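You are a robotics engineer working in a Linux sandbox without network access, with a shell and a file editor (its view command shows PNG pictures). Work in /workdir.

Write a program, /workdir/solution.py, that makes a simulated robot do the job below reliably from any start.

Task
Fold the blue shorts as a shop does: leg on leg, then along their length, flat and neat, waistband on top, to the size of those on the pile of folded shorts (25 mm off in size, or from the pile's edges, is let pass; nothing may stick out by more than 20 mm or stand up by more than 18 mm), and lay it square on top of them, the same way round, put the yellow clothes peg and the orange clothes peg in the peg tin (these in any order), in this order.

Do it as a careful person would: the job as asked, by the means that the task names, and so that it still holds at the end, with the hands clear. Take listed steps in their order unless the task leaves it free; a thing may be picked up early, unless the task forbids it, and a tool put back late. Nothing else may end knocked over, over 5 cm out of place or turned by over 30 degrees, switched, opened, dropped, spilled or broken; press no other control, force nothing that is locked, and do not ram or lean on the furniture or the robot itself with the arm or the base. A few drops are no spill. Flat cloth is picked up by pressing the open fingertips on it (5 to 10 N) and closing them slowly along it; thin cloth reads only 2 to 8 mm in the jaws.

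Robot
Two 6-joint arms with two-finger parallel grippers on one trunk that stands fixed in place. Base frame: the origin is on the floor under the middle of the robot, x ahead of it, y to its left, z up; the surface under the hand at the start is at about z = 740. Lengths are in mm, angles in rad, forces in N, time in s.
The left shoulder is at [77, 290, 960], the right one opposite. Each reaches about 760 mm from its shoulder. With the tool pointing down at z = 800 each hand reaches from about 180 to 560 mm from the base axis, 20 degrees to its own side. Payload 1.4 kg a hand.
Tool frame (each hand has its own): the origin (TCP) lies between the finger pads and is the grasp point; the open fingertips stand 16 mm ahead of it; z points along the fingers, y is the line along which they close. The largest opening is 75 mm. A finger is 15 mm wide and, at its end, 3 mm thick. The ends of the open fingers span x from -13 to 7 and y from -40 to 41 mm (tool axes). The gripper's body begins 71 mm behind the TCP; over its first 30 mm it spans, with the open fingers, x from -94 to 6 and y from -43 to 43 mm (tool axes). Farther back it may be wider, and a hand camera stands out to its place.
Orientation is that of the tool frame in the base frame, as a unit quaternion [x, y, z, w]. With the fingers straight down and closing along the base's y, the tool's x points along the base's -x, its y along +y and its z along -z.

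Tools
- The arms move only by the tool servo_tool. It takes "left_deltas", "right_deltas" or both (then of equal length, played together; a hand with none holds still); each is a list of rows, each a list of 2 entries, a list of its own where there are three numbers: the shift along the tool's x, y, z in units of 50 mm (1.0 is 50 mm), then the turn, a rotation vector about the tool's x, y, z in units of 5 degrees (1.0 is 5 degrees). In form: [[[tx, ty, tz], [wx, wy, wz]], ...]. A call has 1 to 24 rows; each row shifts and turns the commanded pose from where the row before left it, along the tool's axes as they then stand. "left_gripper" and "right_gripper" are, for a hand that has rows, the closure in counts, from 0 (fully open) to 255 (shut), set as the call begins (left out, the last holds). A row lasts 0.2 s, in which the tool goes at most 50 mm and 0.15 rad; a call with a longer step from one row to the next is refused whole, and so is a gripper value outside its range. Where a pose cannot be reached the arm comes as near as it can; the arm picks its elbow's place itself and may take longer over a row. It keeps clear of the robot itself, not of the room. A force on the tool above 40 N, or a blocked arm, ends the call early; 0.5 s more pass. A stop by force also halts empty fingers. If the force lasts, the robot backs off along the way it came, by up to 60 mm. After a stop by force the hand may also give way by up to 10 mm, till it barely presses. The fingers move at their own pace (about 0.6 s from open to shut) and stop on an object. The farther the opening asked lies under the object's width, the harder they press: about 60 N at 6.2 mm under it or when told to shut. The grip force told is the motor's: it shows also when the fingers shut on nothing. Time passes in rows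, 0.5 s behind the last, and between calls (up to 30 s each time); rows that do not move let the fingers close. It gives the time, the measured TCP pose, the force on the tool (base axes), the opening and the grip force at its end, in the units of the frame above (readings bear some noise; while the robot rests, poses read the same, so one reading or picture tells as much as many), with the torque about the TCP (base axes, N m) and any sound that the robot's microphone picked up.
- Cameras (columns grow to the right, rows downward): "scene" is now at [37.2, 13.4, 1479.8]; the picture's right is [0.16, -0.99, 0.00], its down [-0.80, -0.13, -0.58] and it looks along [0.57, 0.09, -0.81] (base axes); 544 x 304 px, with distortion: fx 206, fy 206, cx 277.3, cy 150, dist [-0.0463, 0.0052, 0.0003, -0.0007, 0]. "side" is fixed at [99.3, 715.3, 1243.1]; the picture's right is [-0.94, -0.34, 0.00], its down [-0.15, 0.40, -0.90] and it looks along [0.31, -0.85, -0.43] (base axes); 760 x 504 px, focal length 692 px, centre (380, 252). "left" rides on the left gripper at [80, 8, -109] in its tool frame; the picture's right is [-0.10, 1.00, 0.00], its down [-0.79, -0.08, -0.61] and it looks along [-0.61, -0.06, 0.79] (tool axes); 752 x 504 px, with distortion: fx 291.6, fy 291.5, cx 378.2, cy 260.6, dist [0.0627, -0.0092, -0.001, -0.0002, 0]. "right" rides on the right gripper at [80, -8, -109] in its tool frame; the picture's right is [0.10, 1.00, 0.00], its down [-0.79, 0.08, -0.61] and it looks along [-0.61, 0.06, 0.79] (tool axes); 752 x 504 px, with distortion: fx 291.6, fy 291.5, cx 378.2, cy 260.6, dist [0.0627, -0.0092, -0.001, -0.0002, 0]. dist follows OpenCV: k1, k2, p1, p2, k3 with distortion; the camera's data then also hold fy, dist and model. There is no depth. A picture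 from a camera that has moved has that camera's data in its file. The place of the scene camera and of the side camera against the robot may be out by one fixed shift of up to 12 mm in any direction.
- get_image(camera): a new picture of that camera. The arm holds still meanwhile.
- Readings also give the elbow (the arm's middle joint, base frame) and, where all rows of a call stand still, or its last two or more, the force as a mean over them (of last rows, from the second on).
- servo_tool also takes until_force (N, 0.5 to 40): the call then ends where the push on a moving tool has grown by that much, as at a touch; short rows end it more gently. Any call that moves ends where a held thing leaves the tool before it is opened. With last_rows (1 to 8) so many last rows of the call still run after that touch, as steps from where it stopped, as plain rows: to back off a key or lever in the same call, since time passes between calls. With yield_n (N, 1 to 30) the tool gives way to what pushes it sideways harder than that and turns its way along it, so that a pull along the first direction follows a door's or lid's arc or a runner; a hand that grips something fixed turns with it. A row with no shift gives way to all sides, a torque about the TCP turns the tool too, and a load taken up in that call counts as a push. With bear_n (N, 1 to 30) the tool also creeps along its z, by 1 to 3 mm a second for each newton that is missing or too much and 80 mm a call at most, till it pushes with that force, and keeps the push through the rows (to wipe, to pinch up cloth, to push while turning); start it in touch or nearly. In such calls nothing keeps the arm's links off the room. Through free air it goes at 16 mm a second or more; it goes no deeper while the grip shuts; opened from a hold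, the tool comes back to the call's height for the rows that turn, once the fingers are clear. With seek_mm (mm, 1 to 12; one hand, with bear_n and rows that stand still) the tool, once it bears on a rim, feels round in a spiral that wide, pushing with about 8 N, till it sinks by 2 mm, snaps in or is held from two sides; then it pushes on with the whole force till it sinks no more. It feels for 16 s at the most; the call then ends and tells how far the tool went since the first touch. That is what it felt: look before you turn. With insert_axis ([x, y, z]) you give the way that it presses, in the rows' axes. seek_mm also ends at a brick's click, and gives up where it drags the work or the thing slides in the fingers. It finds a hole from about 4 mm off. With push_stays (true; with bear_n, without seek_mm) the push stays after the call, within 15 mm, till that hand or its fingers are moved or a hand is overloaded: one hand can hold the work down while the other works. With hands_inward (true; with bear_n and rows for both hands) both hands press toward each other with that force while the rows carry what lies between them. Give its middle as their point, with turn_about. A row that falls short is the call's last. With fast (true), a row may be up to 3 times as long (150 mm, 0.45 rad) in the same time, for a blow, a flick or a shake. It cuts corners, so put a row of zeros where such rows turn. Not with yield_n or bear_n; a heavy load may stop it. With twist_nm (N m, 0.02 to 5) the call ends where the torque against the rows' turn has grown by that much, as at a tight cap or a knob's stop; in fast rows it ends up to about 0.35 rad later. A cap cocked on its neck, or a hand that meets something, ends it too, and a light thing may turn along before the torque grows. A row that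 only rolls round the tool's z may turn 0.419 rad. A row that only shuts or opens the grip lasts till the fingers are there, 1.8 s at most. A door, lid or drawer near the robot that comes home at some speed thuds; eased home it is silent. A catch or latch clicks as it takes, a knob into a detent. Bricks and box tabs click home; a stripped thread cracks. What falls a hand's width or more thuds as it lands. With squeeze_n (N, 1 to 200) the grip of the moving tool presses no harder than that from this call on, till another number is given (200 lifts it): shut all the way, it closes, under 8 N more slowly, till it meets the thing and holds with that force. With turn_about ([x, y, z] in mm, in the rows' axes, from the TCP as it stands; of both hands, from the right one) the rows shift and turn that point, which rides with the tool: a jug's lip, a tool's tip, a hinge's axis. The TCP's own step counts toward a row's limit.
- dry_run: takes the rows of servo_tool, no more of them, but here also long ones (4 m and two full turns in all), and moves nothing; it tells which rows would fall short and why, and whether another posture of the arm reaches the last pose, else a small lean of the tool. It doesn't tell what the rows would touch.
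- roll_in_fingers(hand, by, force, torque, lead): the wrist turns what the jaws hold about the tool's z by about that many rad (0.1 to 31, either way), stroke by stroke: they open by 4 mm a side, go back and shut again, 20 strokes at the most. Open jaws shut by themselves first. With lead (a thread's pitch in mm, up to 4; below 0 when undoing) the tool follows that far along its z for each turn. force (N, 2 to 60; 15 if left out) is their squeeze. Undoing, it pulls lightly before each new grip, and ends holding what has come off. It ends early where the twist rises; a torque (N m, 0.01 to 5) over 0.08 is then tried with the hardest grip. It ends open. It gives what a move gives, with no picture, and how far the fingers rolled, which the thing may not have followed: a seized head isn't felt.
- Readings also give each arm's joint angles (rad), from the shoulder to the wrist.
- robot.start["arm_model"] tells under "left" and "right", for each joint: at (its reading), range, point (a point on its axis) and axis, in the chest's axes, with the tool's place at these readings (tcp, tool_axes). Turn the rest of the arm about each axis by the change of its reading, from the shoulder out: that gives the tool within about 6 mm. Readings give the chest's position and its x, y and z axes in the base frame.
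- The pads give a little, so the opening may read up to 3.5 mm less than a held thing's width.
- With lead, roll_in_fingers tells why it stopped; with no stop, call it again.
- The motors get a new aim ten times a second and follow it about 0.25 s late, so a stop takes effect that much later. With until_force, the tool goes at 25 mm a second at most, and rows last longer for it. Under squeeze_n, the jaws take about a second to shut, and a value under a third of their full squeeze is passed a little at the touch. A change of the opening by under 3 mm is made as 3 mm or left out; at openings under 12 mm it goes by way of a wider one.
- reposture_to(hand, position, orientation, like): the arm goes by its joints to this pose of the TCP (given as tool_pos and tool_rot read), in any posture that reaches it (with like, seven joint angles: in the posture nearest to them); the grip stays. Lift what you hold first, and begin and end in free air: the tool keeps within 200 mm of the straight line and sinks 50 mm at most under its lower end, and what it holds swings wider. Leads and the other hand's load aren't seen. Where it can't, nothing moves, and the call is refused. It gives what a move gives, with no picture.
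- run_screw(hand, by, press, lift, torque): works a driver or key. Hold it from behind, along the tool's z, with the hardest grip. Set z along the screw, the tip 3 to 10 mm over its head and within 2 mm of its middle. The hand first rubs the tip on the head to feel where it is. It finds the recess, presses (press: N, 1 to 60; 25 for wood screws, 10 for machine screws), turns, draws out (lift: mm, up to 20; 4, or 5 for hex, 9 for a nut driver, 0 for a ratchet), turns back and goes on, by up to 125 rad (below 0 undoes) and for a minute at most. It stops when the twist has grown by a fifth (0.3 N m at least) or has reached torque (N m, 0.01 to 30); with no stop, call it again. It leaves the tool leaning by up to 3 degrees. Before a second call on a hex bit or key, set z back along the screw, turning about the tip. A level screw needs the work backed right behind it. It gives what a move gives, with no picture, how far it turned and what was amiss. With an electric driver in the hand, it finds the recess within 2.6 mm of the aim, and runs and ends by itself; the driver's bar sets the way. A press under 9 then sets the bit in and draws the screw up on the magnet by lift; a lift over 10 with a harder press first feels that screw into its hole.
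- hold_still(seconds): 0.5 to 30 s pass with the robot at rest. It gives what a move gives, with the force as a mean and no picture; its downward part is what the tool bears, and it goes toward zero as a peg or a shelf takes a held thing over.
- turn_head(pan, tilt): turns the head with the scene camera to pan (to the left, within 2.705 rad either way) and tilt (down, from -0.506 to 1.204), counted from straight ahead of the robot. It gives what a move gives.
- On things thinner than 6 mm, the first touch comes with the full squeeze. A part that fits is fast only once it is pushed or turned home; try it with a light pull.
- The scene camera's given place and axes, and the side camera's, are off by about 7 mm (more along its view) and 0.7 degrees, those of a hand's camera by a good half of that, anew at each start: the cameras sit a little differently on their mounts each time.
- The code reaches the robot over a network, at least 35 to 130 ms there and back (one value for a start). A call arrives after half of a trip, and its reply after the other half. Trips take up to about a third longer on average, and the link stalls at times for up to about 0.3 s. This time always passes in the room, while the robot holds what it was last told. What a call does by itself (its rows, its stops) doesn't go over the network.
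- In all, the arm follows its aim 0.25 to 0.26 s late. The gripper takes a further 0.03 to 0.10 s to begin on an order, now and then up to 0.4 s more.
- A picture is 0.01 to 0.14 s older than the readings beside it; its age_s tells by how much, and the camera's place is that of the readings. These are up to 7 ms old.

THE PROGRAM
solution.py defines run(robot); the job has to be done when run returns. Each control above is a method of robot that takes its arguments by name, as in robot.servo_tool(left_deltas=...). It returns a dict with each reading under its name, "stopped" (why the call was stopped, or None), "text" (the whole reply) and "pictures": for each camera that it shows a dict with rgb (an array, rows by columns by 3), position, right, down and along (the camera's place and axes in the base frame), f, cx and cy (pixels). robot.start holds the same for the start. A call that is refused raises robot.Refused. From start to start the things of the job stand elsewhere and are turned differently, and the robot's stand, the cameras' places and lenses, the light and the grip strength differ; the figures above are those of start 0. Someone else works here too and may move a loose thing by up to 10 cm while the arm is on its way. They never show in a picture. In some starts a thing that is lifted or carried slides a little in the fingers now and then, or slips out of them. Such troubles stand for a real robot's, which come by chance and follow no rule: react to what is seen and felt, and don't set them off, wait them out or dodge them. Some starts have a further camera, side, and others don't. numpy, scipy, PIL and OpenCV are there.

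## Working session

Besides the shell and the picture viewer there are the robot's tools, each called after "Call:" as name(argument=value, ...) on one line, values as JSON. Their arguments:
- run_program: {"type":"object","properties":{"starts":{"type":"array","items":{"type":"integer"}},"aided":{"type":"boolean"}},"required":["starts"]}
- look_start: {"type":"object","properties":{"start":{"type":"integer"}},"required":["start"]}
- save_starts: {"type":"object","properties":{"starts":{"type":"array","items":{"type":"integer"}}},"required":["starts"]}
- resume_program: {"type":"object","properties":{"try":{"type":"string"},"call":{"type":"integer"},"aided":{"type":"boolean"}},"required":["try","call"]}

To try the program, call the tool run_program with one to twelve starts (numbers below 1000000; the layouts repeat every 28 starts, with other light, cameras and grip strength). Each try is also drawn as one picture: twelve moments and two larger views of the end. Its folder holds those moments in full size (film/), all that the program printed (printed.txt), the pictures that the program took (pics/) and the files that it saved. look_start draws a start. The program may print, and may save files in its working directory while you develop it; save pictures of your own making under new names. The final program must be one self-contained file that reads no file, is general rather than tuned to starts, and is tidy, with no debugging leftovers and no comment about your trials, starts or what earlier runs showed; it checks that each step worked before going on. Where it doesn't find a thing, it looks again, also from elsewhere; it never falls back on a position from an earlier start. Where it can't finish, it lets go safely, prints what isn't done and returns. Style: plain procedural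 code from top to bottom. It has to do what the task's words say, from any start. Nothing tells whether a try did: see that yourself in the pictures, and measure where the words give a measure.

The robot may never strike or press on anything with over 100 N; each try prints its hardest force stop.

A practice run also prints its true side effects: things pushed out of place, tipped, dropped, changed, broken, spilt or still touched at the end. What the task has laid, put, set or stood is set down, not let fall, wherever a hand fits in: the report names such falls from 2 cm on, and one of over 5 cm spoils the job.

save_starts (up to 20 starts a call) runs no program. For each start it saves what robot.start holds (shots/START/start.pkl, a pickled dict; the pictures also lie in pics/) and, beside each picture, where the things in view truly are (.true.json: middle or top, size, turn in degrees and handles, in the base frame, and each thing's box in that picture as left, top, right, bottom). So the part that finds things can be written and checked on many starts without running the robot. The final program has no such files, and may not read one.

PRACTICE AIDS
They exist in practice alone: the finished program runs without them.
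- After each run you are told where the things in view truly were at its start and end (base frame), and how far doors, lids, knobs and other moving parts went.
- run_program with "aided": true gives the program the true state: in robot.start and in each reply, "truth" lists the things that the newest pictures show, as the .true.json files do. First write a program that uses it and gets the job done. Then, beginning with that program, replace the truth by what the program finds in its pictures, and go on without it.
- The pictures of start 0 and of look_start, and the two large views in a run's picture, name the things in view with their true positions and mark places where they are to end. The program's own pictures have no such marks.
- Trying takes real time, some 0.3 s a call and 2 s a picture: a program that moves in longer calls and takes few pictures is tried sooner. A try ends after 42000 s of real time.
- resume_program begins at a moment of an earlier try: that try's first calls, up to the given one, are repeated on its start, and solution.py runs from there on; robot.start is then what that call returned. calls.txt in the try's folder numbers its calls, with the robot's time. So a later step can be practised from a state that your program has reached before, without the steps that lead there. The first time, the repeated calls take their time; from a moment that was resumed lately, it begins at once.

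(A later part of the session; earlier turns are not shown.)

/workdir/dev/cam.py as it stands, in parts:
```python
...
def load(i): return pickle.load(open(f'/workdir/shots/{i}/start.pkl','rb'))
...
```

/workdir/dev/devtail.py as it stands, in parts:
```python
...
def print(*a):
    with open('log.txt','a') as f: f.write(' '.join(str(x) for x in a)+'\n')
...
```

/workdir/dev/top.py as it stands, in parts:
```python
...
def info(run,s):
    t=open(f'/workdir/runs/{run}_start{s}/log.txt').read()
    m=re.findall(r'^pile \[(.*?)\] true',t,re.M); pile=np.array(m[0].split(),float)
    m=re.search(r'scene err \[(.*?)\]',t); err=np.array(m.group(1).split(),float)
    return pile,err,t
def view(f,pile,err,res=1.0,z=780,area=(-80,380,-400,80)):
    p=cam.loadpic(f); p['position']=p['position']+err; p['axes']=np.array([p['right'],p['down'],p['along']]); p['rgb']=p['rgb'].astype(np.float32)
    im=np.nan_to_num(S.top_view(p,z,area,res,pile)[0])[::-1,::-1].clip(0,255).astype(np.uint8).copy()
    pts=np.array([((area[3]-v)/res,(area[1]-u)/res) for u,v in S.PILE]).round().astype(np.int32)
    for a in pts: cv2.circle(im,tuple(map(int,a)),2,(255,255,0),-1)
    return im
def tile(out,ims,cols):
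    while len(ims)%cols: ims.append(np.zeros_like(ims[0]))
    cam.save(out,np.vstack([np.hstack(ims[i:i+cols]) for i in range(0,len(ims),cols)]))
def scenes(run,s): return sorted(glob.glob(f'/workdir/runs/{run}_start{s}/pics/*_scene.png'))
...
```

```bash
cd /workdir/dev; cat devtail.py; cat e11.py; cat top.py; ls /workdir/runs | tail -30
```

```text
# ---- development logging
import traceback
np.set_printoptions(precision=1,suppress=True,linewidth=200)
def print(*a):
    with open('log.txt','a') as f: f.write(' '.join(str(x) for x in a)+'\n')
def _st(tag,hands=HANDS):
    r=state['reading']
    print(tag,'t=%.0f'%r['time_s'],*[f"| {h[0]} {fingertips(h).round().astype(int)} d={(read(h)[0]-state['aim'][h][0]).round().astype(int)} Fz={r[h+'_wrist_force'][2]:.0f} w={opening(h)}" for h in hands])
def _truth(name='blue shorts'):
    return next((t for t in state.get('truth') or [] if t['name']==name and 'centre' in t),None)
def look(camera):
    r=state['robot'].get_image(camera=camera); state['truth']=r.get('truth')
    for t in r.get('truth') or []:
        if t['name']=='folded red shorts' and 'centre' in t: state['tpile']=np.array([*point((*t['centre'][:2],t['yaw']+90),-139,158,0)[:2],t['yaw']+90])
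    return corrected(r['pictures'][camera],camera)
def _rep(tag,frame=None):
    t=_truth()
    if t is None: return
    c=np.array(t['own_corners']+[t['neck']]); f=state.get('tpile') if frame is None else frame
    if f is not None: print('   ',tag,'top',t['top_z'],np.c_[within(f,c),c[:,2]].round().astype(int).tolist())
def _wrap(name,after):
    f=globals()[name]
    def g(*a,**k):
        r=f(*a,**k); after(r,*a); return r
    globals()[name]=g
_wrap('locate_hand',lambda r,h,*a:print('  locate',h,a[0],r,state['hand error'][h][0].round(),Rotation.from_matrix(state['hand error'][h][1]).as_rotvec(degrees=True)))
_wrap('align_hand_camera',lambda r,h:print('  mount',state['camera error'][h]))
_wrap('survey_flat_shorts',lambda r:(print('flat',r),_rep('true',np.zeros(3))))
_wrap('press',lambda r,p,*a:(_st('press',list(p)),[look(h) for h in p if PRESSPICS]))
_wrap('pinch',lambda r,h:_st('pinch',h))
_wrap('find_halved_shorts',lambda r,p:(print('halved',r and r[0],'scene err',state['camera error']['scene']),_rep('true',np.zeros(3))))
_wrap('find_pile',lambda r,p:print('pile',r and r[0],'true',state.get('tpile')))
_wrap('lift_halved_shorts',lambda r,p:(_st('hang'),print('  grips',np.array(list(state['grips'].values())))))
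_wrap('allow_for_sag',lambda r,p,a:_st('sag'))
_wrap('measure_packet',lambda r,p:_rep('REP'))
_wrap('pick_up_peg',lambda r,c,p:_st(f'pick {c} {p} {r}',[RIGHT]))
_wrap('set_peg_in_tin',lambda r,c,t,*a:print('  set',r,t,*[np.array((_truth(n) or {}).get('centre',[0])) for n in (c+' clothes peg','peg tin')]))
_follow=follow
def follow(*a,**k):
    t0=state['reading']['time_s']; r=_follow(*a,**k); x=state['reading']['text']
    if 'out of reach' in x: print('   !!',x[max(0,x.find('out of reach')-12):][:230].split('\n')[0],[np.round(apart(state['aim'][h],read(h)),2).tolist() for h in HANDS])
    return r
_run=run
def run(robot):
    try: _run(robot); _st('end',[])
    except Exception: print(traceback.format_exc())
PRESSPICS=False


# ---- experiment
THROWS={'A':[(-37,358),(-163,359),(-216,362),(-124,363),(-28,324),(-2,212),(-17,79),(-34,72)],
        'B':[(-56,361),(-129,337),(-258,356),(-165,352),(-53,359),(-5,238),(-11,104),(-45,72)],
        'C':[(-195,322),(-123,336),(-29,337),(-152,344),(-195,349),(-117,368),(-54,343),(-2,223),(-13,90),(-23,77)],
        'D':[(-279,335),(-151,355),(-28,336),(-2,230),(-14,97),(-25,77)]}
def KEY(n,salt=0): return (int(abs(state['robot'].start['pictures']['scene']['position'][0])*1000)//(1+7*salt))%n
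def fold_leg_on_leg():
    frame = survey_flat_shorts()
    heading = frame[2]
    tilt = next((t for t in (0, 10, 15, 20, 25)
                 if reachable(LEFT, (point(frame, 45, -300, 790), downward(heading - 90, t)), 500)), 30)
    go({LEFT: (point(frame, 70, 170, 820), downward(heading))}, 100, grip=40)
    set_fingers([LEFT], 40)
    align_hand_camera(LEFT)
    errors = []
    for v, rot in ((-295, downward(heading - 90, tilt)), (285, downward(heading + 90, tilt))):
        go({LEFT: (point(frame, 50, 0, 850), downward(heading))}, 100)
        if not locate_from({LEFT: (point(frame, 35, v, 805), rot)}, 'blue', CLOTH_Z, FLAT_SHORTS, frame, 40):
            raise Failed('the hand camera does not see the hem where it should be')
        errors.append(state['hand error'][LEFT])
    state['camera error']['scene'][:2] -= (errors[0][0] + errors[1][0])[:2] / 2
    u = pinch_hem(frame, downward(heading + 90, tilt))
    end = point(frame, u, -within(frame, fingertips(LEFT))[1] - 6, CLOTH_Z + 12)
    state['hand error'][LEFT] = errors[0]
    start = as_true(LEFT, state['aim'][LEFT])[0]
    arc = []
    for s in np.linspace(0, 1, 25)[1:]:
        tip = start + (end - start) * s + turn('z', heading) @ [80 * np.sin(np.pi * s) ** 0.8, 0, 0]
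        tip[2] = CLOTH_Z + np.interp(s, [0, 0.04, 0.1, 0.17, 0.25, 0.42, 0.93, 1], [0, 36, 59, 69, 69, 56, 51, 23])
        arc.append((tip, downward(heading + 90 - 180 * min(1, 2 * s) ** 0.8, tilt * abs(2 * s - 1))))
    follow({LEFT: arc}, 149)
    V=KEY(4); print('EAR',V)
    if V>=2: go({LEFT:(arc[-1][0]-[4,0,0],turn('y',-35)@arc[-1][1])}); end=end-[6,0,0]
    settle(LEFT, end, 2); _st('down',[LEFT]); look('left'); _rep('held',np.array([*frame[:2],0]))
    set_fingers([LEFT], 30); look('left'); _rep('open',np.array([*frame[:2],0]))
    if V==0: shift([LEFT],np.array([-50,0,2]),15)
    if V==1: shift([LEFT],np.array([-10,0,8]),15); shift([LEFT],np.array([-40,0,0]),15)
    if V==3: shift([LEFT],np.array([-45,0,5]),15)
    _st('swept',[LEFT])
    shift([LEFT], np.array([-25*(V==2), 0, 50])); look('left'); _rep('ear',np.array([*frame[:2],0]))
    go({LEFT: (np.array([330, 200, 950.0]), downward(-40, 10))}, 100)
    stand_aside()
def pitch_at(h): return np.interp(h,[50,70,200,300],[62,70,85,90])
def throw(pile,rows,far):
    ready=over_pile(pile,far+rows[0][0],PILE_Z+rows[0][1],90)
    carry([ready],40); carry([ready]*3,40); allow_for_sag(ready,[0,1,1]); carry([ready]*5,40)
    P=[over_pile(pile,far+du,PILE_Z+h,pitch_at(h)) for du,h in rows]
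    t=state['reading']['time_s']; carry(P[1:],149); print('  us',[round(within(pile,p[LEFT][0])[0]) for p in P],'dt %.2f'%(state['reading']['time_s']-t-0.2*len(P[1:])))
def _hands(pile): return [np.r_[within(pile,fingertips(h)),fingertips(h)[2]].round().astype(int).tolist() for h in HANDS],[opening(h) for h in HANDS]
def fold_onto_pile():
    pile = search(find_pile, 'the pile of folded shorts')[0]
    lift_halved_shorts(pile)
    far=min(within(pile,over_pile(pile,200,962,85)[LEFT][0])[0],120); print('far',round(far))
    if KEY(3,1)==0:
        rows=[(x,max(h,360)) for x,h in THROWS['A'][:5]] if KEY(2,2) else [(-200,360),(-120,360),(-40,360)]
        print('FREE',rows); throw(pile,rows,far); t0=state['reading']['time_s']
        for k in range(9):
            r=state['robot'].get_image(camera='scene'); state['truth']=r['truth']; state['reading']=dict(state['reading'],**{a:b for a,b in r.items() if 'tool_' in a})
            _rep('%.2f age %.2f %s'%(r['time_s']-t0,r['pictures']['scene'].get('age_s',-1),_hands(pile)[0]),pile)
    k=KEY(4,3)
    for name in ('ABCD'*2)[k:k+4]:
        if min(map(opening, HANDS)) < 1: print('slipped'); break
        print('THROW',name); throw(pile,THROWS[name],far); look('scene'); print('  ',*_hands(pile)); _rep('LAND',pile)
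        near=over_pile(pile,20,806,50); carry([near],20); allow_for_sag(near,[1,1,0.5]); look('scene'); print('  ',*_hands(pile)); _rep('NEAR',pile)
        if name!=('ABCD'*2)[k+3]:
            state['sag']={h:s*[0,1,1] for h,s in state['sag'].items()}
            carry([over_pile(pile,min(50,far-35),900,70),over_pile(pile,min(60,far-40),1080,85)],35)
    down = over_pile(pile, 12, PILE_Z + 13, 48, 5)
    carry([down], 15); allow_for_sag(down, [1, 1, 0.5]); carry([down], 15); print('  ',*_hands(pile))
    set_fingers(HANDS, 22)
    shift(HANDS, turn('z', pile[2]) @ [-45, 0, 55], 15)
    shift(HANDS, np.array([-30, 0, 90]), 45)
    stand_aside()
    print(measure_packet(pile))
    def others(): print('   pile',[(_truth(n) or {}).get('centre') for n in ('folded red shorts','folded beige shorts')])
    others()
    for spot,hd,by in (((150,-130),0,(35,0,0)),((125,-170),0,(0,-30,0))):
        s=point(pile,*spot,790); r=leaning(RIGHT,s+[40,0,30],hd); go({RIGHT:(s+[-30,0,110],r)},100)
        press({RIGHT:(s,r)},50,6); shift([RIGHT],turn('z',pile[2])@by,12); _st('slid',[RIGHT]); shift([RIGHT],np.array([0,0,90]),30); stand_aside([RIGHT])
        print(measure_packet(pile)); others()
def put_peg_away(*a): return False
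"""top.py out run which cols res starts... : top views in the true pile frame of the scene pictures; which = 'last', or 'm' (each measure while holding)"""
import sys,glob,re,numpy as np,cv2,cam,sol as S
def info(run,s):
    t=open(f'/workdir/runs/{run}_start{s}/log.txt').read()
    m=re.findall(r'^pile \[(.*?)\] true',t,re.M); pile=np.array(m[0].split(),float)
    m=re.search(r'scene err \[(.*?)\]',t); err=np.array(m.group(1).split(),float)
    return pile,err,t
def view(f,pile,err,res=1.0,z=780,area=(-80,380,-400,80)):
    p=cam.loadpic(f); p['position']=p['position']+err; p['axes']=np.array([p['right'],p['down'],p['along']]); p['rgb']=p['rgb'].astype(np.float32)
    im=np.nan_to_num(S.top_view(p,z,area,res,pile)[0])[::-1,::-1].clip(0,255).astype(np.uint8).copy()
    pts=np.array([((area[3]-v)/res,(area[1]-u)/res) for u,v in S.PILE]).round().astype(np.int32)
    for a in pts: cv2.circle(im,tuple(map(int,a)),2,(255,255,0),-1)
    return im
def tile(out,ims,cols):
    while len(ims)%cols: ims.append(np.zeros_like(ims[0]))
    cam.save(out,np.vstack([np.hstack(ims[i:i+cols]) for i in range(0,len(ims),cols)]))
def scenes(run,s): return sorted(glob.glob(f'/workdir/runs/{run}_start{s}/pics/*_scene.png'))
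if __name__=='__main__':
    out,run,which,cols,res=sys.argv[1:6]; ims=[]
    for s in sys.argv[6:]:
        pile,err,t=info(run,s); fs=scenes(run,s)
        if which=='last': fs=fs[-1:]
        else: fs=[fs[int(k)] for k in which.split(',')]
        for f in fs:
            im=view(f,pile,err,float(res)); cv2.putText(im,s+' '+f.split('/')[-1][:3],(4,16),0,0.6,(255,255,0),2); ims.append(im)
    tile(out,ims,int(cols))
013_start26
013_start3
013_start6
013_start8
013_start9
014_start8
015_start16
015_start2
015_start24
015_start31
015_start32
015_start336
015_start36
015_start38
015_start39
015_start48
015_start53
015_start54
016_start122
016_start123
016_start34
016_start44
016_start45
016_start59
016_start66
016_start67
016_start76
016_start82
016_start94
016_start95
```

```bash
cd /workdir/dev; cat /workdir/runs/016_start94/log.txt | cut -c1-260; ls /workdir/runs/016_start94 /workdir/runs/016_start94/pics | head -80; cat cam.py
```

```text
flat [331.4 159.9   0.3]
    true top 757.0 [[315, -157, 746], [315, 477, 746], [795, 358, 747], [794, -35, 750], [795, 160, 743]]
  mount [3.9 1.6 0. ]
  locate left blue True [11. -1.  2.] [-1.7  1.3 -2.5]
  locate left blue True [16.  2.  5.] [ 2.8  0.4 -3.9]
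press t=16 | l [356 442 750] d=[ 8  1 23] Fz=18 w=39.8
pinch t=19 | l [366 446 749] d=[18  5 22] Fz=16 w=4.0
EAR 0
down t=27 | l [ 374 -141  763] d=[13  5 16] Fz=4 w=3.0
    held top 770.0 [[-14, -343, 743], [54, -298, 770], [447, -174, 754], [457, -191, 749], [437, 3, 748]]
    open top 768.0 [[-13, -343, 743], [61, -303, 765], [447, -174, 754], [457, -191, 749], [438, 3, 748]]
swept t=30 | l [ 326 -150  751] d=[16 -4  2] Fz=2 w=30.0
    ear top 777.0 [[-23, -342, 743], [11, -310, 777], [440, -180, 754], [450, -197, 748], [434, -3, 748]]
pile [ 539.8 -154.     3.2] true [ 535.9 -154.5    3. ]
halved [293.5 137.5   3. ] scene err [-13.6  -0.3   4. ]
    true top 777.0 [[308, -182, 743], [342, -150, 777], [771, -20, 754], [781, -37, 748], [765, 157, 748]]
  locate left red True [-21.  18.  11.] [-5.6 -3.1 -1.9]
  locate right red True [-0. 11.  8.] [6.  0.8 2.4]
  locate left blue True [5. 4. 1.] [-1.6 -1.9 -2.3]
  locate right blue True [ 1. 20.  2.] [4.5 1.5 0.2]
press t=44 | l [493 119 747] d=[ 9  1 23] Fz=8 w=75.0 | r [ 498 -105  745] d=[ 6  1 21] Fz=9 w=75.0
pinch t=51 | l [500 110 747] d=[16 -7 23] Fz=6 w=7.8 | r [ 492 -101  746] d=[ 0  5 22] Fz=8 w=6.5
hang t=54 | l [ 464   12 1088] d=[ -5  -2 -11] Fz=-5 w=4.8 | r [ 504 -208 1084] d=[ -2   9 -13] Fz=-2 w=6.0
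  grips [ -35.3 -244.7]
far 84
FREE [(-200, 360), (-120, 360), (-40, 360)]
sag t=57 | l [ 421 -194 1110] d=[ -5   2 -22] Fz=-3 w=4.8 | r [ 438 -406 1114] d=[  0  -1 -18] Fz=2 w=5.5
  us [-116, -36, 16] dt 0.70
Traceback (most recent call last):
  File "solution.py", line 851, in run
    try: _run(robot); _st('end',[])
         ~~~~^^^^^^^
  File "solution.py", line 801, in run
    print('Done:' if step() else 'Not done:', name)
                     ~~~~^^
  File "solution.py", line 787, in fold_shorts
    return fold_onto_pile()
  File "solution.py", line 914, in fold_onto_pile
    _rep('%.2f age %.2f %s'%(r['time_s']-t0,r['pictures']['scene'].get('age_s',-1),_hands(pile)[0]),pile)
                             ~^^^^^^^^^^
KeyError: 'time_s'

/workdir/runs/016_start94:
calls.txt
film
film.png
log.txt
pics
printed.txt
solution.py

/workdir/runs/016_start94/pics:
000_left.json
000_left.png
000_right.json
000_right.png
000_scene.json
000_scene.png
000_side.json
000_side.png
003_scene.json
003_scene.png
004_scene.json
004_scene.png
005_scene.json
005_scene.png
008_left.json
008_left.png
013_left.json
013_left.png
017_left.json
017_left.png
028_left.json
028_left.png
030_left.json
030_left.png
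034_left.json
034_left.png
037_scene.json
037_scene.png
038_scene.json
038_scene.png
041_left.json
041_left.png
042_right.json
042_right.png
046_left.json
046_left.png
047_right.json
047_right.png
059_scene.json
059_scene.png
import numpy as np, cv2, pickle, json, glob
def project(p, P):
    P=np.asarray(P,float); d=P-np.asarray(p['position'])
    x=d@np.asarray(p['right']); y=d@np.asarray(p['down']); z=d@np.asarray(p['along'])
    zz=np.where(z>1,z,np.nan)
    x=x/zz; y=y/zz
    if 'dist' in p:
        k1,k2,p1,p2,k3=p['dist']; r2=x*x+y*y
        g=1+k1*r2+k2*r2*r2+k3*r2**3
        g=np.where(r2<3.2,g,np.nan)
        x,y=x*g+2*p1*x*y+p2*(r2+2*x*x), y*g+p1*(r2+2*y*y)+2*p2*x*y
    return np.stack([p['f']*x+p['cx'], p.get('fy',p['f'])*y+p['cy']],-1)
def ortho(p, z=742, x0=100,x1=950,y0=-600,y1=750,res=1.0):
    X,Y=np.meshgrid(np.arange(x1,x0,-res),np.arange(y1,y0,-res),indexing='ij')
    uv=project(p,np.stack([X,Y,np.full_like(X,z)],-1)).astype(np.float32)
    uv=np.nan_to_num(uv,nan=-10)
    return cv2.remap(p['rgb'],uv[...,0],uv[...,1],cv2.INTER_CUBIC)
def grid(im,x0=100,x1=950,y0=-600,y1=750,res=1.0,step=100):
    im=im.copy()
    for x in range(int(np.ceil(x0/step)*step),int(x1),step):
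        r=int((x1-x)/res); cv2.line(im,(0,r),(12,r),(255,255,0),1); cv2.putText(im,str(x),(14,r+4),0,0.4,(255,255,0),1)
        for y in range(int(np.ceil(y0/step)*step),int(y1),step):
            c=int((y1-y)/res); cv2.drawMarker(im,(c,r),(255,255,0),cv2.MARKER_CROSS,5,1)
    for y in range(int(np.ceil(y0/step)*step),int(y1),step):
        c=int((y1-y)/res); cv2.putText(im,str(y),(c-12,12),0,0.4,(255,255,0),1)
    return im
def load(i): return pickle.load(open(f'/workdir/shots/{i}/start.pkl','rb'))
def truth(i):
    T={}
    for f in glob.glob(f'/workdir/shots/{i}/pics/*.true.json'):
        for t in json.load(open(f))['things']:
            if 'centre' in t: T[t['name']]=t
    return T
def save(name,rgb): cv2.imwrite(f'/workdir/view/{name}.png',cv2.cvtColor(rgb,cv2.COLOR_RGB2BGR))
def loadpic(path):
    p=json.load(open(path[:-4]+'.json')); p['rgb']=cv2.cvtColor(cv2.imread(path),cv2.COLOR_BGR2RGB)
    for k in ('position','right','down','along'): p[k]=np.array(p[k])
    return p
```

View /workdir/start0/pics/000_side.png

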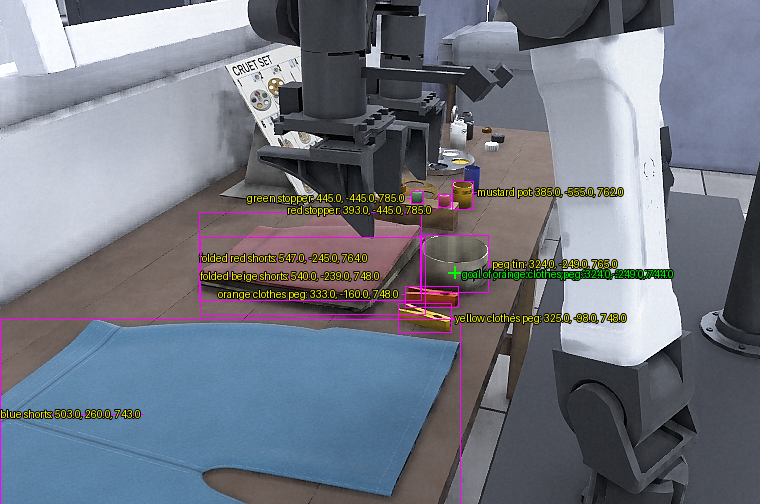

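```bash
cd /workdir/dev; for s in 34 44 45 59 66 67 76 82 94 95 122 123; do echo == $s; grep -c THROW /workdir/runs/016_start$s/log.txt; ls /workdir/runs/016_start$s/pics/*scene.png | wc -l; done; grep -h -A40 '^far' /workdir/runs/016_start66/log.txt | cut -c1-220 | head -60
```

```text
== 34
0
7
== 44
4
17
== 45
4
17
== 59
4
17
== 66
4
17
== 67
0
7
== 76
4
17
== 82
4
17
== 94
0
7
== 95
0
7
== 122
4
17
== 123
4
17
far 120
THROW A
sag t=58 | l [ 629 -179 1111] d=[  1   1 -19] Fz=-2 w=6.4 | r [ 641 -388 1117] d=[ -2   3 -13] Fz=1 w=7.2
  us [75, -43, -96, -4, 92, 118, 103, 86] dt 0.70
   [[81, -33, 835], [86, -240, 843]] [6.4, 6.8]
    LAND top 860.0 [[127, -307, 774], [90, -274, 773], [302, -186, 759], [300, -186, 742], [312, -2, 765]]
sag t=63 | l [ 573 -181  810] d=[  8   5 -15] Fz=-4 w=6.0 | r [ 591 -389  816] d=[11  9 -2] Fz=-4 w=6.8
   [[28, -28, 810], [31, -236, 816]] [6.0, 6.8]
    NEAR top 833.0 [[138, -312, 774], [92, -277, 773], [282, -168, 787], [294, -171, 766], [271, 13, 795]]
THROW B
sag t=68 | l [ 614 -194 1099] d=[  5  -6 -52] Fz=-4 w=6.0 | r [ 626 -395 1104] d=[  2   4 -37] Fz=-4 w=6.8
  us [64, -9, -138, -45, 67, 111, 109, 75] dt 0.80
   [[70, -27, 849], [77, -237, 860]] [6.0, 6.4]
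    LAND top 875.0 [[105, -303, 773], [85, -264, 773], [303, -185, 765], [310, -189, 745], [307, -7, 773]]
sag t=73 | l [ 568 -172  809] d=[  3  11 -27] Fz=-3 w=5.2 | r [ 583 -388  823] d=[  2   7 -13] Fz=-3 w=6.4
   [[24, -19, 809], [23, -235, 823]] [5.2, 6.4]
    NEAR top 841.0 [[108, -307, 773], [85, -264, 773], [274, -172, 790], [292, -177, 770], [271, 8, 791]]
THROW C
sag t=78 | l [ 473 -208 1086] d=[  3  -8 -37] Fz=-1 w=5.2 | r [ 486 -410 1100] d=[  1   1 -15] Fz=1 w=6.4
  us [-75, -3, 87, -32, -75, 3, 66, 118, 107, 97] dt 0.70
   [[97, -28, 864], [98, -233, 853]] [5.2, 6.4]
    LAND top 869.0 [[125, -287, 773], [99, -248, 773], [312, -174, 765], [286, -155, 741], [317, 2, 750]]
sag t=84 | l [ 574 -176  822] d=[  9   4 -14] Fz=-4 w=5.2 | r [ 589 -383  816] d=[ 9  9 -6] Fz=-5 w=6.4
   [[29, -23, 822], [30, -230, 816]] [5.2, 6.4]
    NEAR top 831.0 [[125, -287, 773], [98, -248, 773], [284, -161, 794], [286, -156, 759], [274, 19, 782]]
THROW D
sag t=90 | l [ 388 -214 1100] d=[  2 -10 -29] Fz=-2 w=5.2 | r [ 402 -414 1111] d=[ 0  2 -6] Fz=1 w=6.4
  us [-159, -31, 88, 118, 106, 95] dt 0.80
   [[93, -27, 865], [97, -230, 853]] [5.2, 6.4]
    LAND top 867.0 [[122, -269, 773], [94, -238, 773], [306, -159, 767], [294, -148, 741], [300, 25, 750]]
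sag t=95 | l [ 575 -175  821] d=[ 10   5 -14] Fz=-4 w=4.8 | r [ 590 -382  809] d=[10 10 -3] Fz=-4 w=6.4
   [[30, -22, 821], [31, -229, 809]] [4.8, 6.4]
    NEAR top 824.0 [[122, -269, 773], [94, -239, 773], [285, -155, 790], [289, -148, 759], [274, 29, 770]]
sag t=96 | l [ 556 -188  816] d=[8 4 9] Fz=1 w=4.8 | r [ 574 -404  796] d=[11  0  6] Fz=-2 w=6.4
   [[11, -34, 816], [10, -245, 793]] [4.8, 6.4]
    REP top 800.0 [[139, -274, 773], [100, -253, 773], [269, -157, 797], [282, -154, 774], [257, 25, 779]]
(np.float64(276.0), np.float64(262.0), np.float64(169.0), np.float64(24.0), np.float64(-293.0))
   pile [None, None]
press t=108 | r [ 702 -276  784] d=[-9  4  0] Fz=2 w=50.4
slid t=109 | r [ 750 -275  800] d=[ 5  3 16] Fz=2 w=50.4
    REP top 800.0 [[139, -274, 773], [100, -253, 773], [269, -157, 797], [282, -154, 774], [257, 25, 779]]
```

```bash
cd /workdir/dev; cat /workdir/shots/0/pics/*scene*.true.json | python3 -c "
import json,sys
d=json.load(sys.stdin)
for k,v in d.items():
    if k!='things': print(k,v)
for t in d['things']:
    if 'shorts' in t['name']: print(t)
"; python3 - <<'E'
import top,cam,cv2
ims=[]
for s in (44,45,59,66,76,82,122,123):
    pile,err,t=top.info('016',s); fs=top.scenes('016',s)
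    im=top.view(fs[-3],pile,err,1.25); cv2.putText(im,str(s),(4,16),0,0.6,(255,255,0),2); ims.append(im)
top.tile('t',ims,4)
E
```

```text
time_s 0.0
{'name': 'blue shorts', 'centre': [503.0, 260.0, 743.0], 'corners': [[265.0, -57.0, 746.0], [744.0, 65.0, 750.0], [745.0, 458.0, 747.0], [265.0, 577.0, 746.0]], 'top_z': 757.0, 'own_corners': [[265.0, -57.0, 746.0], [265.0, 577.0, 746.0], [745.0, 458.0, 747.0], [744.0, 65.0, 750.0]], 'lies_open': 1.0, 'neck': [745.0, 260.0, 743.0], 'box': [149, 113, 307, 224]}
{'name': 'folded red shorts', 'centre': [547.0, -245.0, 764.0], 'size': [317.0, 278.0, 16.0], 'yaw': -89.0, 'tilt': 0, 'foot_top_z': [756.0, 772.0], 'box': [319, 132, 394, 195]}
{'name': 'folded beige shorts', 'centre': [540.0, -239.0, 748.0], 'size': [317.0, 278.0, 16.0], 'yaw': -91.0, 'tilt': 0, 'foot_top_z': [740.0, 756.0], 'box': [316, 134, 381, 199]}
```

View /workdir/view/t.png

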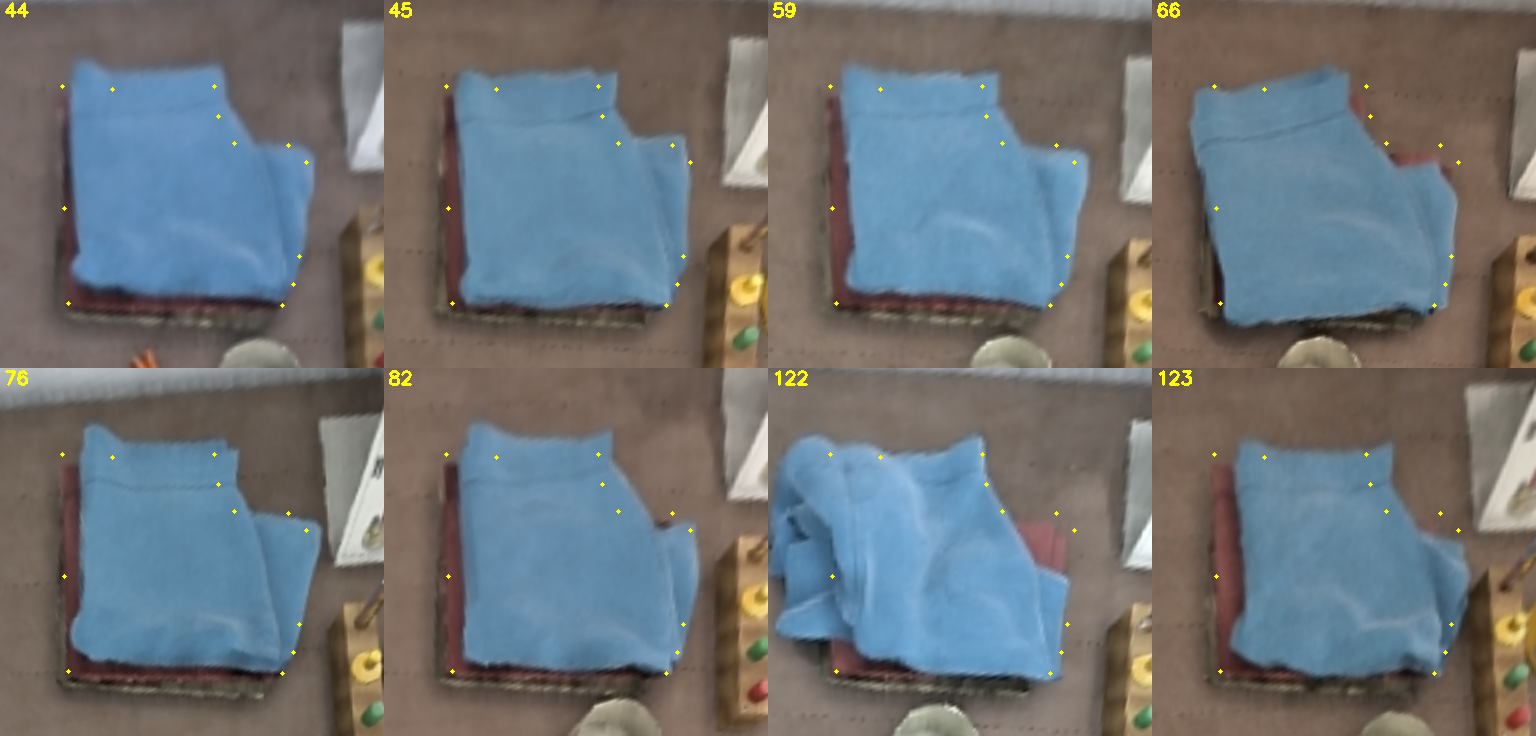

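```bash
cd /workdir/runs; grep -n -B3 -A2 'Stopped' 016_start*/log.txt | cut -c1-210 | head -70; for d in 015_start* 016_start*; do echo $d $(grep -E '^(pinch.*\| r|hang)' $d/log.txt | sed -E 's/.*^(\w+)//; s/t=[0-9]+//; s/\[[^]]*\]//g; s/d= Fz=-?[0-9]+//g' | tr -s ' ' | tr '\n' ';'); done
```

```text
016_start123/log.txt-25-far 88
016_start123/log.txt-26-THROW C
016_start123/log.txt-27-sag t=60 | l [ 412 -200 1068] d=[ -3   1 -26] Fz=-2 w=5.1 | r [ 403 -410 1076] d=[  1   0 -18] Fz=1 w=6.7
016_start123/log.txt:28:Stopped: stopped in row 9 (left hand): the arm was blocked; the commanded pose is now the measured one
016_start123/log.txt-29-  us [-107, -35, 39, -64, -107, -29, 34, 74, 75, 65] dt 1.10
016_start123/log.txt-30-   [[65, -23, 833], [59, -244, 857]] [5.1, 6.6]
--
016_start123/log.txt-32-sag t=66 | l [ 546 -209  820] d=[  4   0 -12] Fz=-3 w=5.1 | r [ 525 -419  812] d=[ -4  -1 -12] Fz=-4 w=6.6
016_start123/log.txt-33-   [[24, -32, 820], [16, -243, 812]] [5.1, 6.6]
016_start123/log.txt-34-    NEAR top 821.0 [[149, -323, 759], [108, -311, 763], [275, -219, 799], [232, -195, 773], [287, -37, 781]]
016_start123/log.txt:35:Stopped: stopped in row 9 (left hand): the arm was blocked; the commanded pose is now the measured one
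016_start123/log.txt-36-THROW D
016_start123/log.txt-37-sag t=72 | l [ 332 -202 1102] d=[  0  -7 -24] Fz=-0 w=5.0 | r [ 319 -406 1121] d=[ 0 -2 -1] Fz=1 w=6.6
--
016_start123/log.txt-41-sag t=77 | l [ 546 -200  811] d=[  4   5 -18] Fz=-2 w=4.8 | r [ 531 -414  801] d=[ 3  0 -6] Fz=-3 w=4.6
016_start123/log.txt-42-   [[24, -22, 811], [22, -237, 801]] [4.8, 4.6]
016_start123/log.txt-43-    NEAR top 817.0 [[153, -309, 772], [118, -293, 773], [280, -199, 778], [199, -158, 778], [274, -16, 776]]
016_start123/log.txt:44:Stopped: stopped in row 9 (left hand): the arm was blocked; the commanded pose is now the measured one
016_start123/log.txt-45-THROW A
016_start123/log.txt:46:Stopped: stopped in row 4 (left hand): the arm was blocked; the commanded pose is now the measured one
016_start123/log.txt:47:Stopped: stopped in row 4 (left hand): the arm was blocked; the commanded pose is now the measured one
016_start123/log.txt-48-sag t=84 | l [ 558 -216 1091] d=[0 0 0] Fz=-0 w=4.6 | r [ 535 -418 1096] d=[0 0 0] Fz=-1 w=4.6
016_start123/log.txt:49:Stopped: stopped in row 6 (left hand): the arm was blocked; the commanded pose is now the measured one
016_start123/log.txt-50-  us [23, -75, -128, -36, 44, 82, 71, 54] dt 0.60
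016_start123/log.txt-51-   [[53, -28, 844], [59, -243, 868]] [4.6, 4.5]
--
016_start123/log.txt-53-sag t=90 | l [ 548 -207  824] d=[  6   1 -12] Fz=-3 w=4.6 | r [ 535 -421  832] d=[ 7 -4 -4] Fz=-3 w=4.5
016_start123/log.txt-54-   [[26, -30, 824], [27, -244, 832]] [4.6, 4.5]
016_start123/log.txt-55-    NEAR top 840.0 [[159, -328, 760], [103, -306, 773], [274, -221, 780], [179, -169, 778], [286, -33, 779]]
016_start123/log.txt:56:Stopped: stopped in row 9 (left hand): the arm was blocked; the commanded pose is now the measured one
016_start123/log.txt-57-THROW B
016_start123/log.txt:58:Stopped: stopped in row 3 (left hand): the arm was blocked; the commanded pose is now the measured one
016_start123/log.txt-59-sag t=96 | l [ 557 -213 1107] d=[  7  -5 -47] Fz=1 w=4.5 | r [ 536 -417 1118] d=[ -1  -1 -32] Fz=-5 w=4.5
016_start123/log.txt:60:Stopped: stopped in row 5 (left hand): the arm was blocked; the commanded pose is now the measured one
016_start123/log.txt-61-  us [24, -41, -170, -77, 27, 75, 77, 43] dt 0.70
016_start123/log.txt-62-   [[43, -27, 839], [46, -238, 868]] [4.3, 4.5]
--
016_start44/log.txt-40-   [[30, -33, 811], [31, -248, 818]] [5.6, 5.6]
016_start44/log.txt-41-    NEAR top 831.0 [[190, -328, 766], [159, -281, 773], [302, -196, 774], [302, -212, 748], [300, -20, 776]]
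016_start44/log.txt-42-THROW B
016_start44/log.txt:43:Stopped: stopped in row 3 (left hand): the arm was blocked; the commanded pose is now the measured one
016_start44/log.txt-44-sag t=80 | l [ 602 -139 1083] d=[0 0 0] Fz=-0 w=5.0 | r [ 594 -348 1098] d=[0 0 0] Fz=-1 w=5.6
016_start44/log.txt:45:Stopped: stopped in row 7 (left hand): the arm was blocked; the commanded pose is now the measured one
016_start44/log.txt-46-  us [64, -9, -138, -45, 67, 115, 109, 75] dt 0.60
016_start44/log.txt-47-   [[74, -28, 843], [80, -239, 865]] [4.8, 5.4]
015_start16 | l w=8.6 | r w=8.6; | l w=8.0 | r w=7.7;
015_start2 | l w=7.5 | r w=5.8; | l w=7.1 | r w=5.8;
015_start24 | l w=8.1 | r w=3.9; | r w=6.7; | l w=7.6 | r w=6.4;
015_start31 | l w=8.1 | r w=7.1; | l w=7.6 | r w=6.9;
015_start32 | l w=7.9 | r w=10.1; | l w=7.9 | r w=8.6;
015_start336 | l w=9.9 | r w=6.8; | l w=9.6 | r w=6.5;
015_start36 | l w=7.8 | r w=6.7; | l w=7.1 | r w=6.2;
015_start38 | l w=7.4 | r w=7.0; | l w=7.0 | r w=6.6;
015_start39 | l w=7.6 | r w=8.2; | l w=7.6 | r w=7.6;
015_start48 | l w=7.3 | r w=7.8; | l w=7.0 | r w=7.3;
015_start53 | l w=8.2 | r w=7.4; | l w=7.2 | r w=6.2;
015_start54 | l w=7.9 | r w=6.4; | l w=7.2 | r w=6.1;
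016_start122 | l w=7.9 | r w=5.1; | l w=6.5 | r w=3.4;
016_start123 | l w=6.6 | r w=7.2; | l w=6.2 | r w=6.7;
016_start34 | l w=6.6 | r w=6.1; | l w=6.1 | r w=5.8;
016_start44 | l w=6.2 | r w=6.4; | l w=6.0 | r w=6.2;
016_start45 | l w=7.9 | r w=6.8; | l w=7.5 | r w=6.4;
016_start59 | l w=6.5 | r w=5.7; | l w=6.0 | r w=5.5;
016_start66 | l w=6.4 | r w=8.0; | l w=6.4 | r w=7.2;
016_start67 | l w=8.4 | r w=6.6; | l w=7.7 | r w=6.4;
016_start76 | l w=7.0 | r w=6.6; | l w=6.6 | r w=6.4;
016_start82 | l w=5.4 | r w=6.7; | l w=5.4 | r w=6.4;
016_start94 | l w=7.8 | r w=6.5; | l w=4.8 | r w=6.0;
016_start95 | l w=6.5 | r w=7.8; | l w=6.3 | r w=7.3;
```

```bash
cd /workdir/runs; for s in 32 36 39; do echo == $s; sed -n '/On the pile/,$p' 015_start$s/log.txt | cut -c1-330; done; tail -45 015_start32/calls.txt | cut -c1-170 | head -30
```

```text
== 32
On the pile: waist at 290 (least 288), hem at 226, sides -14 -310.
Done: the blue shorts folded square on the pile
pick yellow [ 276.  -161.9   -0.2] 742.1756865652849 t=84 | r [ 266 -154  763] d=[ 1 -1 -7] Fz=-2 w=19.4
  set True [ 266. -352.] [ 261. -358.  752.] [ 265. -348.  765.]
Done: the yellow peg in the tin
pick orange [ 244.  -227.8   -7.5] None t=100 | r [ 189 -189  802] d=[-48  28  22] Fz=3 w=45.4
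pick orange [ 244.  -227.8   -7.6] None t=107 | r [ 191 -191  802] d=[-44  26  22] Fz=2 w=45.4
pick orange [ 243.9 -227.9   -7.7] None t=114 | r [ 194 -193  802] d=[-43  25  22] Fz=2 w=45.4
pick orange [ 244.  -227.8   -7.6] None t=121 | r [ 194 -190  799] d=[-43  28  19] Fz=2 w=45.4
pick orange [ 243.9 -227.8   -7.7] None t=128 | r [ 192 -190  802] d=[-43  28  22] Fz=2 w=45.4
Not done: the orange peg in the tin
end t=132
== 36
On the pile: waist at 288 (least 284), hem at 226, sides 9 -306.
Done: the blue shorts folded square on the pile
pick yellow [ 219.3 -166.7    7.7] 743.579659601702 t=103 | r [ 220 -150  769] d=[-5  1 -7] Fz=-2 w=21.6
  set True [ 234. -370.] [ 207. -372.  779.] [ 232. -365.  765.]
Done: the yellow peg in the tin
pick orange [ 260.5 -277.1    7. ] 742.3853437584631 t=124 | r [ 247 -268  766] d=[-1  4 -5] Fz=-2 w=19.1
  set True [ 238. -376.] [ 234. -354.  753.] [ 229. -367.  765.]
Done: the orange peg in the tin
end t=135
== 39
On the pile: waist at 231 (least 220), hem at 170, sides 12 -232.
Not done: the blue shorts folded square on the pile
pick yellow [ 379.2 -197.4  -15.3] None t=110 | r [ 383 -194  786] d=[-4  3  6] Fz=2 w=45.2
pick yellow [ 365.7 -104.   -19.4] 742.8379845310055 t=125 | r [ 365 -107  758] d=[ -8   0 -11] Fz=-3 w=18.8
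  set True [ 408. -402.] [ 417. -414.  752.] [ 417. -398.  765.]
Done: the yellow peg in the tin
pick orange [ 414.7 -318.    34.3] 741.9835999748166 t=147 | r [ 408 -323  756] d=[ -9   2 -15] Fz=-3 w=18.8
Stopped: stopped in row 1 (right hand): the force on the tool passed its limit at 49 N (the readings are from after the stop); the commanded pose is now the measured one
  set True [ 412. -404.] [ 410. -400.  753.] [ 414. -411.  765.]
Done: the orange peg in the tin
end t=158
96 103.1 s servo_tool
97 103.2 s get_image
98 103.4 s get_image
99 103.5 s get_image
100 105.0 s servo_tool
101 105.7 s servo_tool
102 105.8 s get_image
103 106.8 s servo_tool
104 106.8 s get_image
105 107.6 s servo_tool
106 108.8 s servo_tool
107 110.2 s servo_tool
108 110.2 s get_image
109 110.6 s get_image
110 110.6 s get_image
111 112.1 s servo_tool
112 112.8 s servo_tool
113 112.9 s get_image
114 113.9 s servo_tool
115 114.0 s get_image
116 114.8 s servo_tool
117 115.9 s servo_tool
118 117.3 s servo_tool
119 117.3 s get_image
120 117.6 s get_image
121 117.7 s get_image
122 119.2 s servo_tool
123 119.9 s servo_tool
124 120.0 s get_image
125 121.0 s servo_tool
```

```bash
cd /workdir/dev; ls /workdir/runs/015_start32/pics/*.png | tail -42 | xargs -n1 basename | tr '\n' ' '; cat mont.py; P=/workdir/runs/015_start32/pics; Q=/workdir/runs/015_start36/pics; ls $Q/*right.png | tail -10 | xargs -n1 basename | tr '\n' ' '; python3 mont.py t 3 500 $P/102_right.png $P/104_right.png $P/099_scene.png $(ls $Q/*right.png | tail -8 | head -6)
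```

```text
036_scene.png 039_left.png 040_right.png 044_left.png 045_right.png 048_left.png 049_right.png 054_scene.png 061_scene.png 070_scene.png 071_scene.png 072_scene.png 073_scene.png 076_right.png 078_right.png 087_right.png 095_right.png 099_scene.png 100_scene.png 101_scene.png 104_right.png 106_right.png 111_scene.png 112_scene.png 113_scene.png 116_right.png 118_right.png 123_scene.png 124_scene.png 125_scene.png 128_right.png 130_right.png 135_scene.png 136_scene.png 137_scene.png 140_right.png 142_right.png 147_scene.png 148_scene.png 149_scene.png 152_right.png 154_right.png import sys,cv2,numpy as np,glob,os
# usage: mont.py out cols width files...
out,cols,w=sys.argv[1],int(sys.argv[2]),int(sys.argv[3]); ims=[]
for f in sys.argv[4:]:
    im=cv2.imread(f); h=int(w*0.667)
    s=min(w/im.shape[1],h/im.shape[0]); im=cv2.resize(im,None,fx=s,fy=s,interpolation=cv2.INTER_AREA if s<1 else cv2.INTER_CUBIC)
    c=np.zeros((h,w,3),np.uint8); c[:min(h,im.shape[0]),:min(w,im.shape[1])]=im[:h,:w]
    cv2.putText(c,os.path.basename(f)[:-4],(4,16),0,0.55,(0,0,255),2); ims.append(c)
while len(ims)%cols: ims.append(np.zeros_like(ims[0]))
cv2.imwrite(f'/workdir/view/{out}.png',np.vstack([np.hstack(ims[i:i+cols]) for i in range(0,len(ims),cols)]))
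055_right.png 059_right.png 094_right.png 096_right.png 105_right.png 112_right.png 120_right.png 122_right.png 130_right.png 138_right.png [ WARN:0@0.008] global loadsave.cpp:275 findDecoder imread_('/workdir/runs/015_start32/pics/102_right.png'): can't open/read file: check file path/integrity
Traceback (most recent call last):
  File "/workdir/dev/mont.py", line 6, in <module>
    s=min(w/im.shape[1],h/im.shape[0]); im=cv2.resize(im,None,fx=s,fy=s,interpolation=cv2.INTER_AREA if s<1 else cv2.INTER_CUBIC)
            ^^^^^^^^
AttributeError: 'NoneType' object has no attribute 'shape'
```

View /workdir/view/t.png

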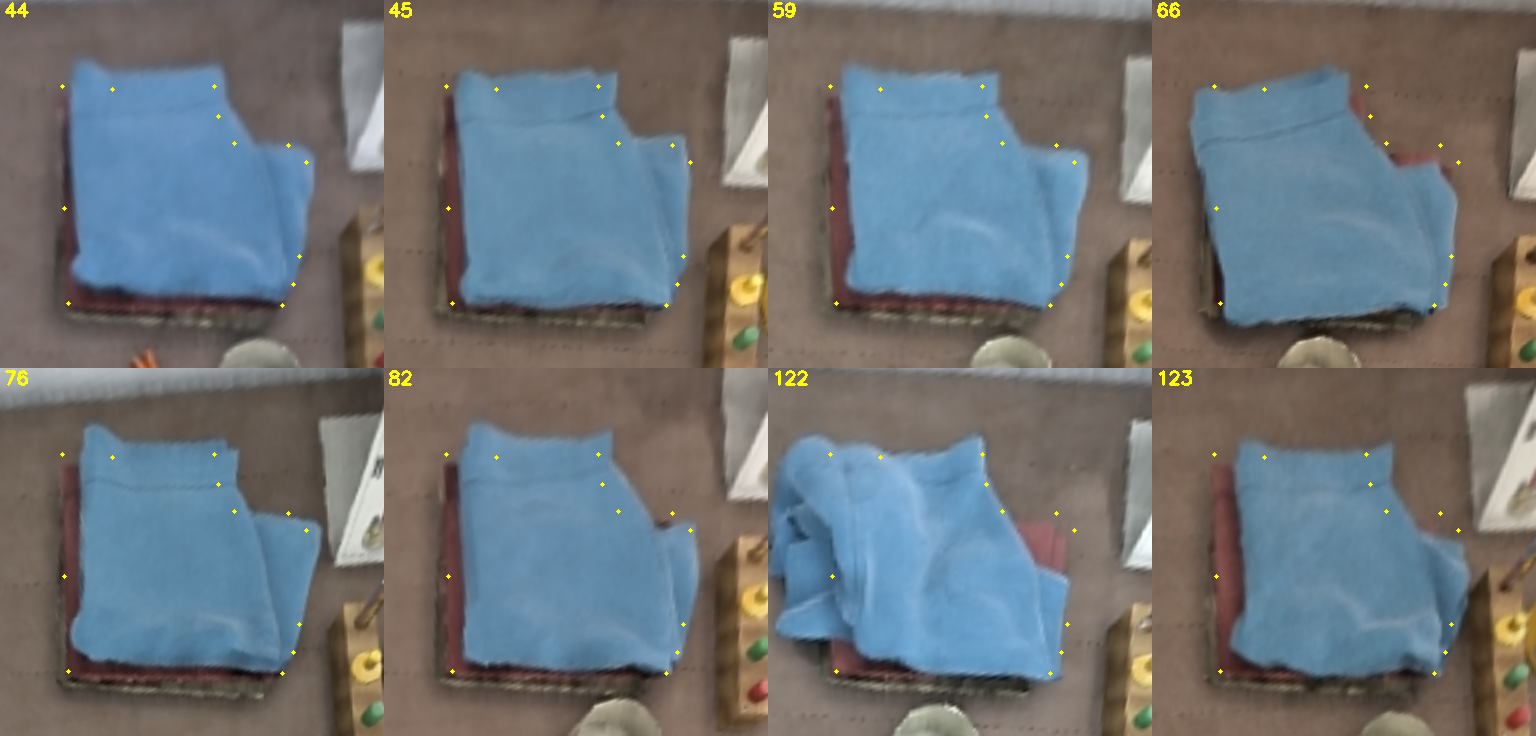

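```bash
cd /workdir/dev; P=/workdir/runs/015_start32/pics; Q=/workdir/runs/015_start36/pics; R=/workdir/runs/015_start39/pics; ls $R/*right.png | tail -6 | xargs -n1 basename | tr '\n' ' '; python3 mont.py t 3 480 $P/104_right.png $P/106_right.png $P/101_scene.png $Q/096_right.png $Q/105_right.png $Q/112_right.png $(ls $R/*right.png | tail -3); python3 - <<'E'
import json
for n in ('104','106'):
    d=json.load(open(f'/workdir/runs/015_start32/pics/{n}_right.json')); print(d['position'],d['along'])
E
```

```text
123_right.png 130_right.png 139_right.png 141_right.png 149_right.png 157_right.png [125.9, -220.2, 974.0] [0.4696, 0.1229, -0.8742]
[127.9, -211.0, 932.9] [0.4926, 0.1651, -0.8544]
```

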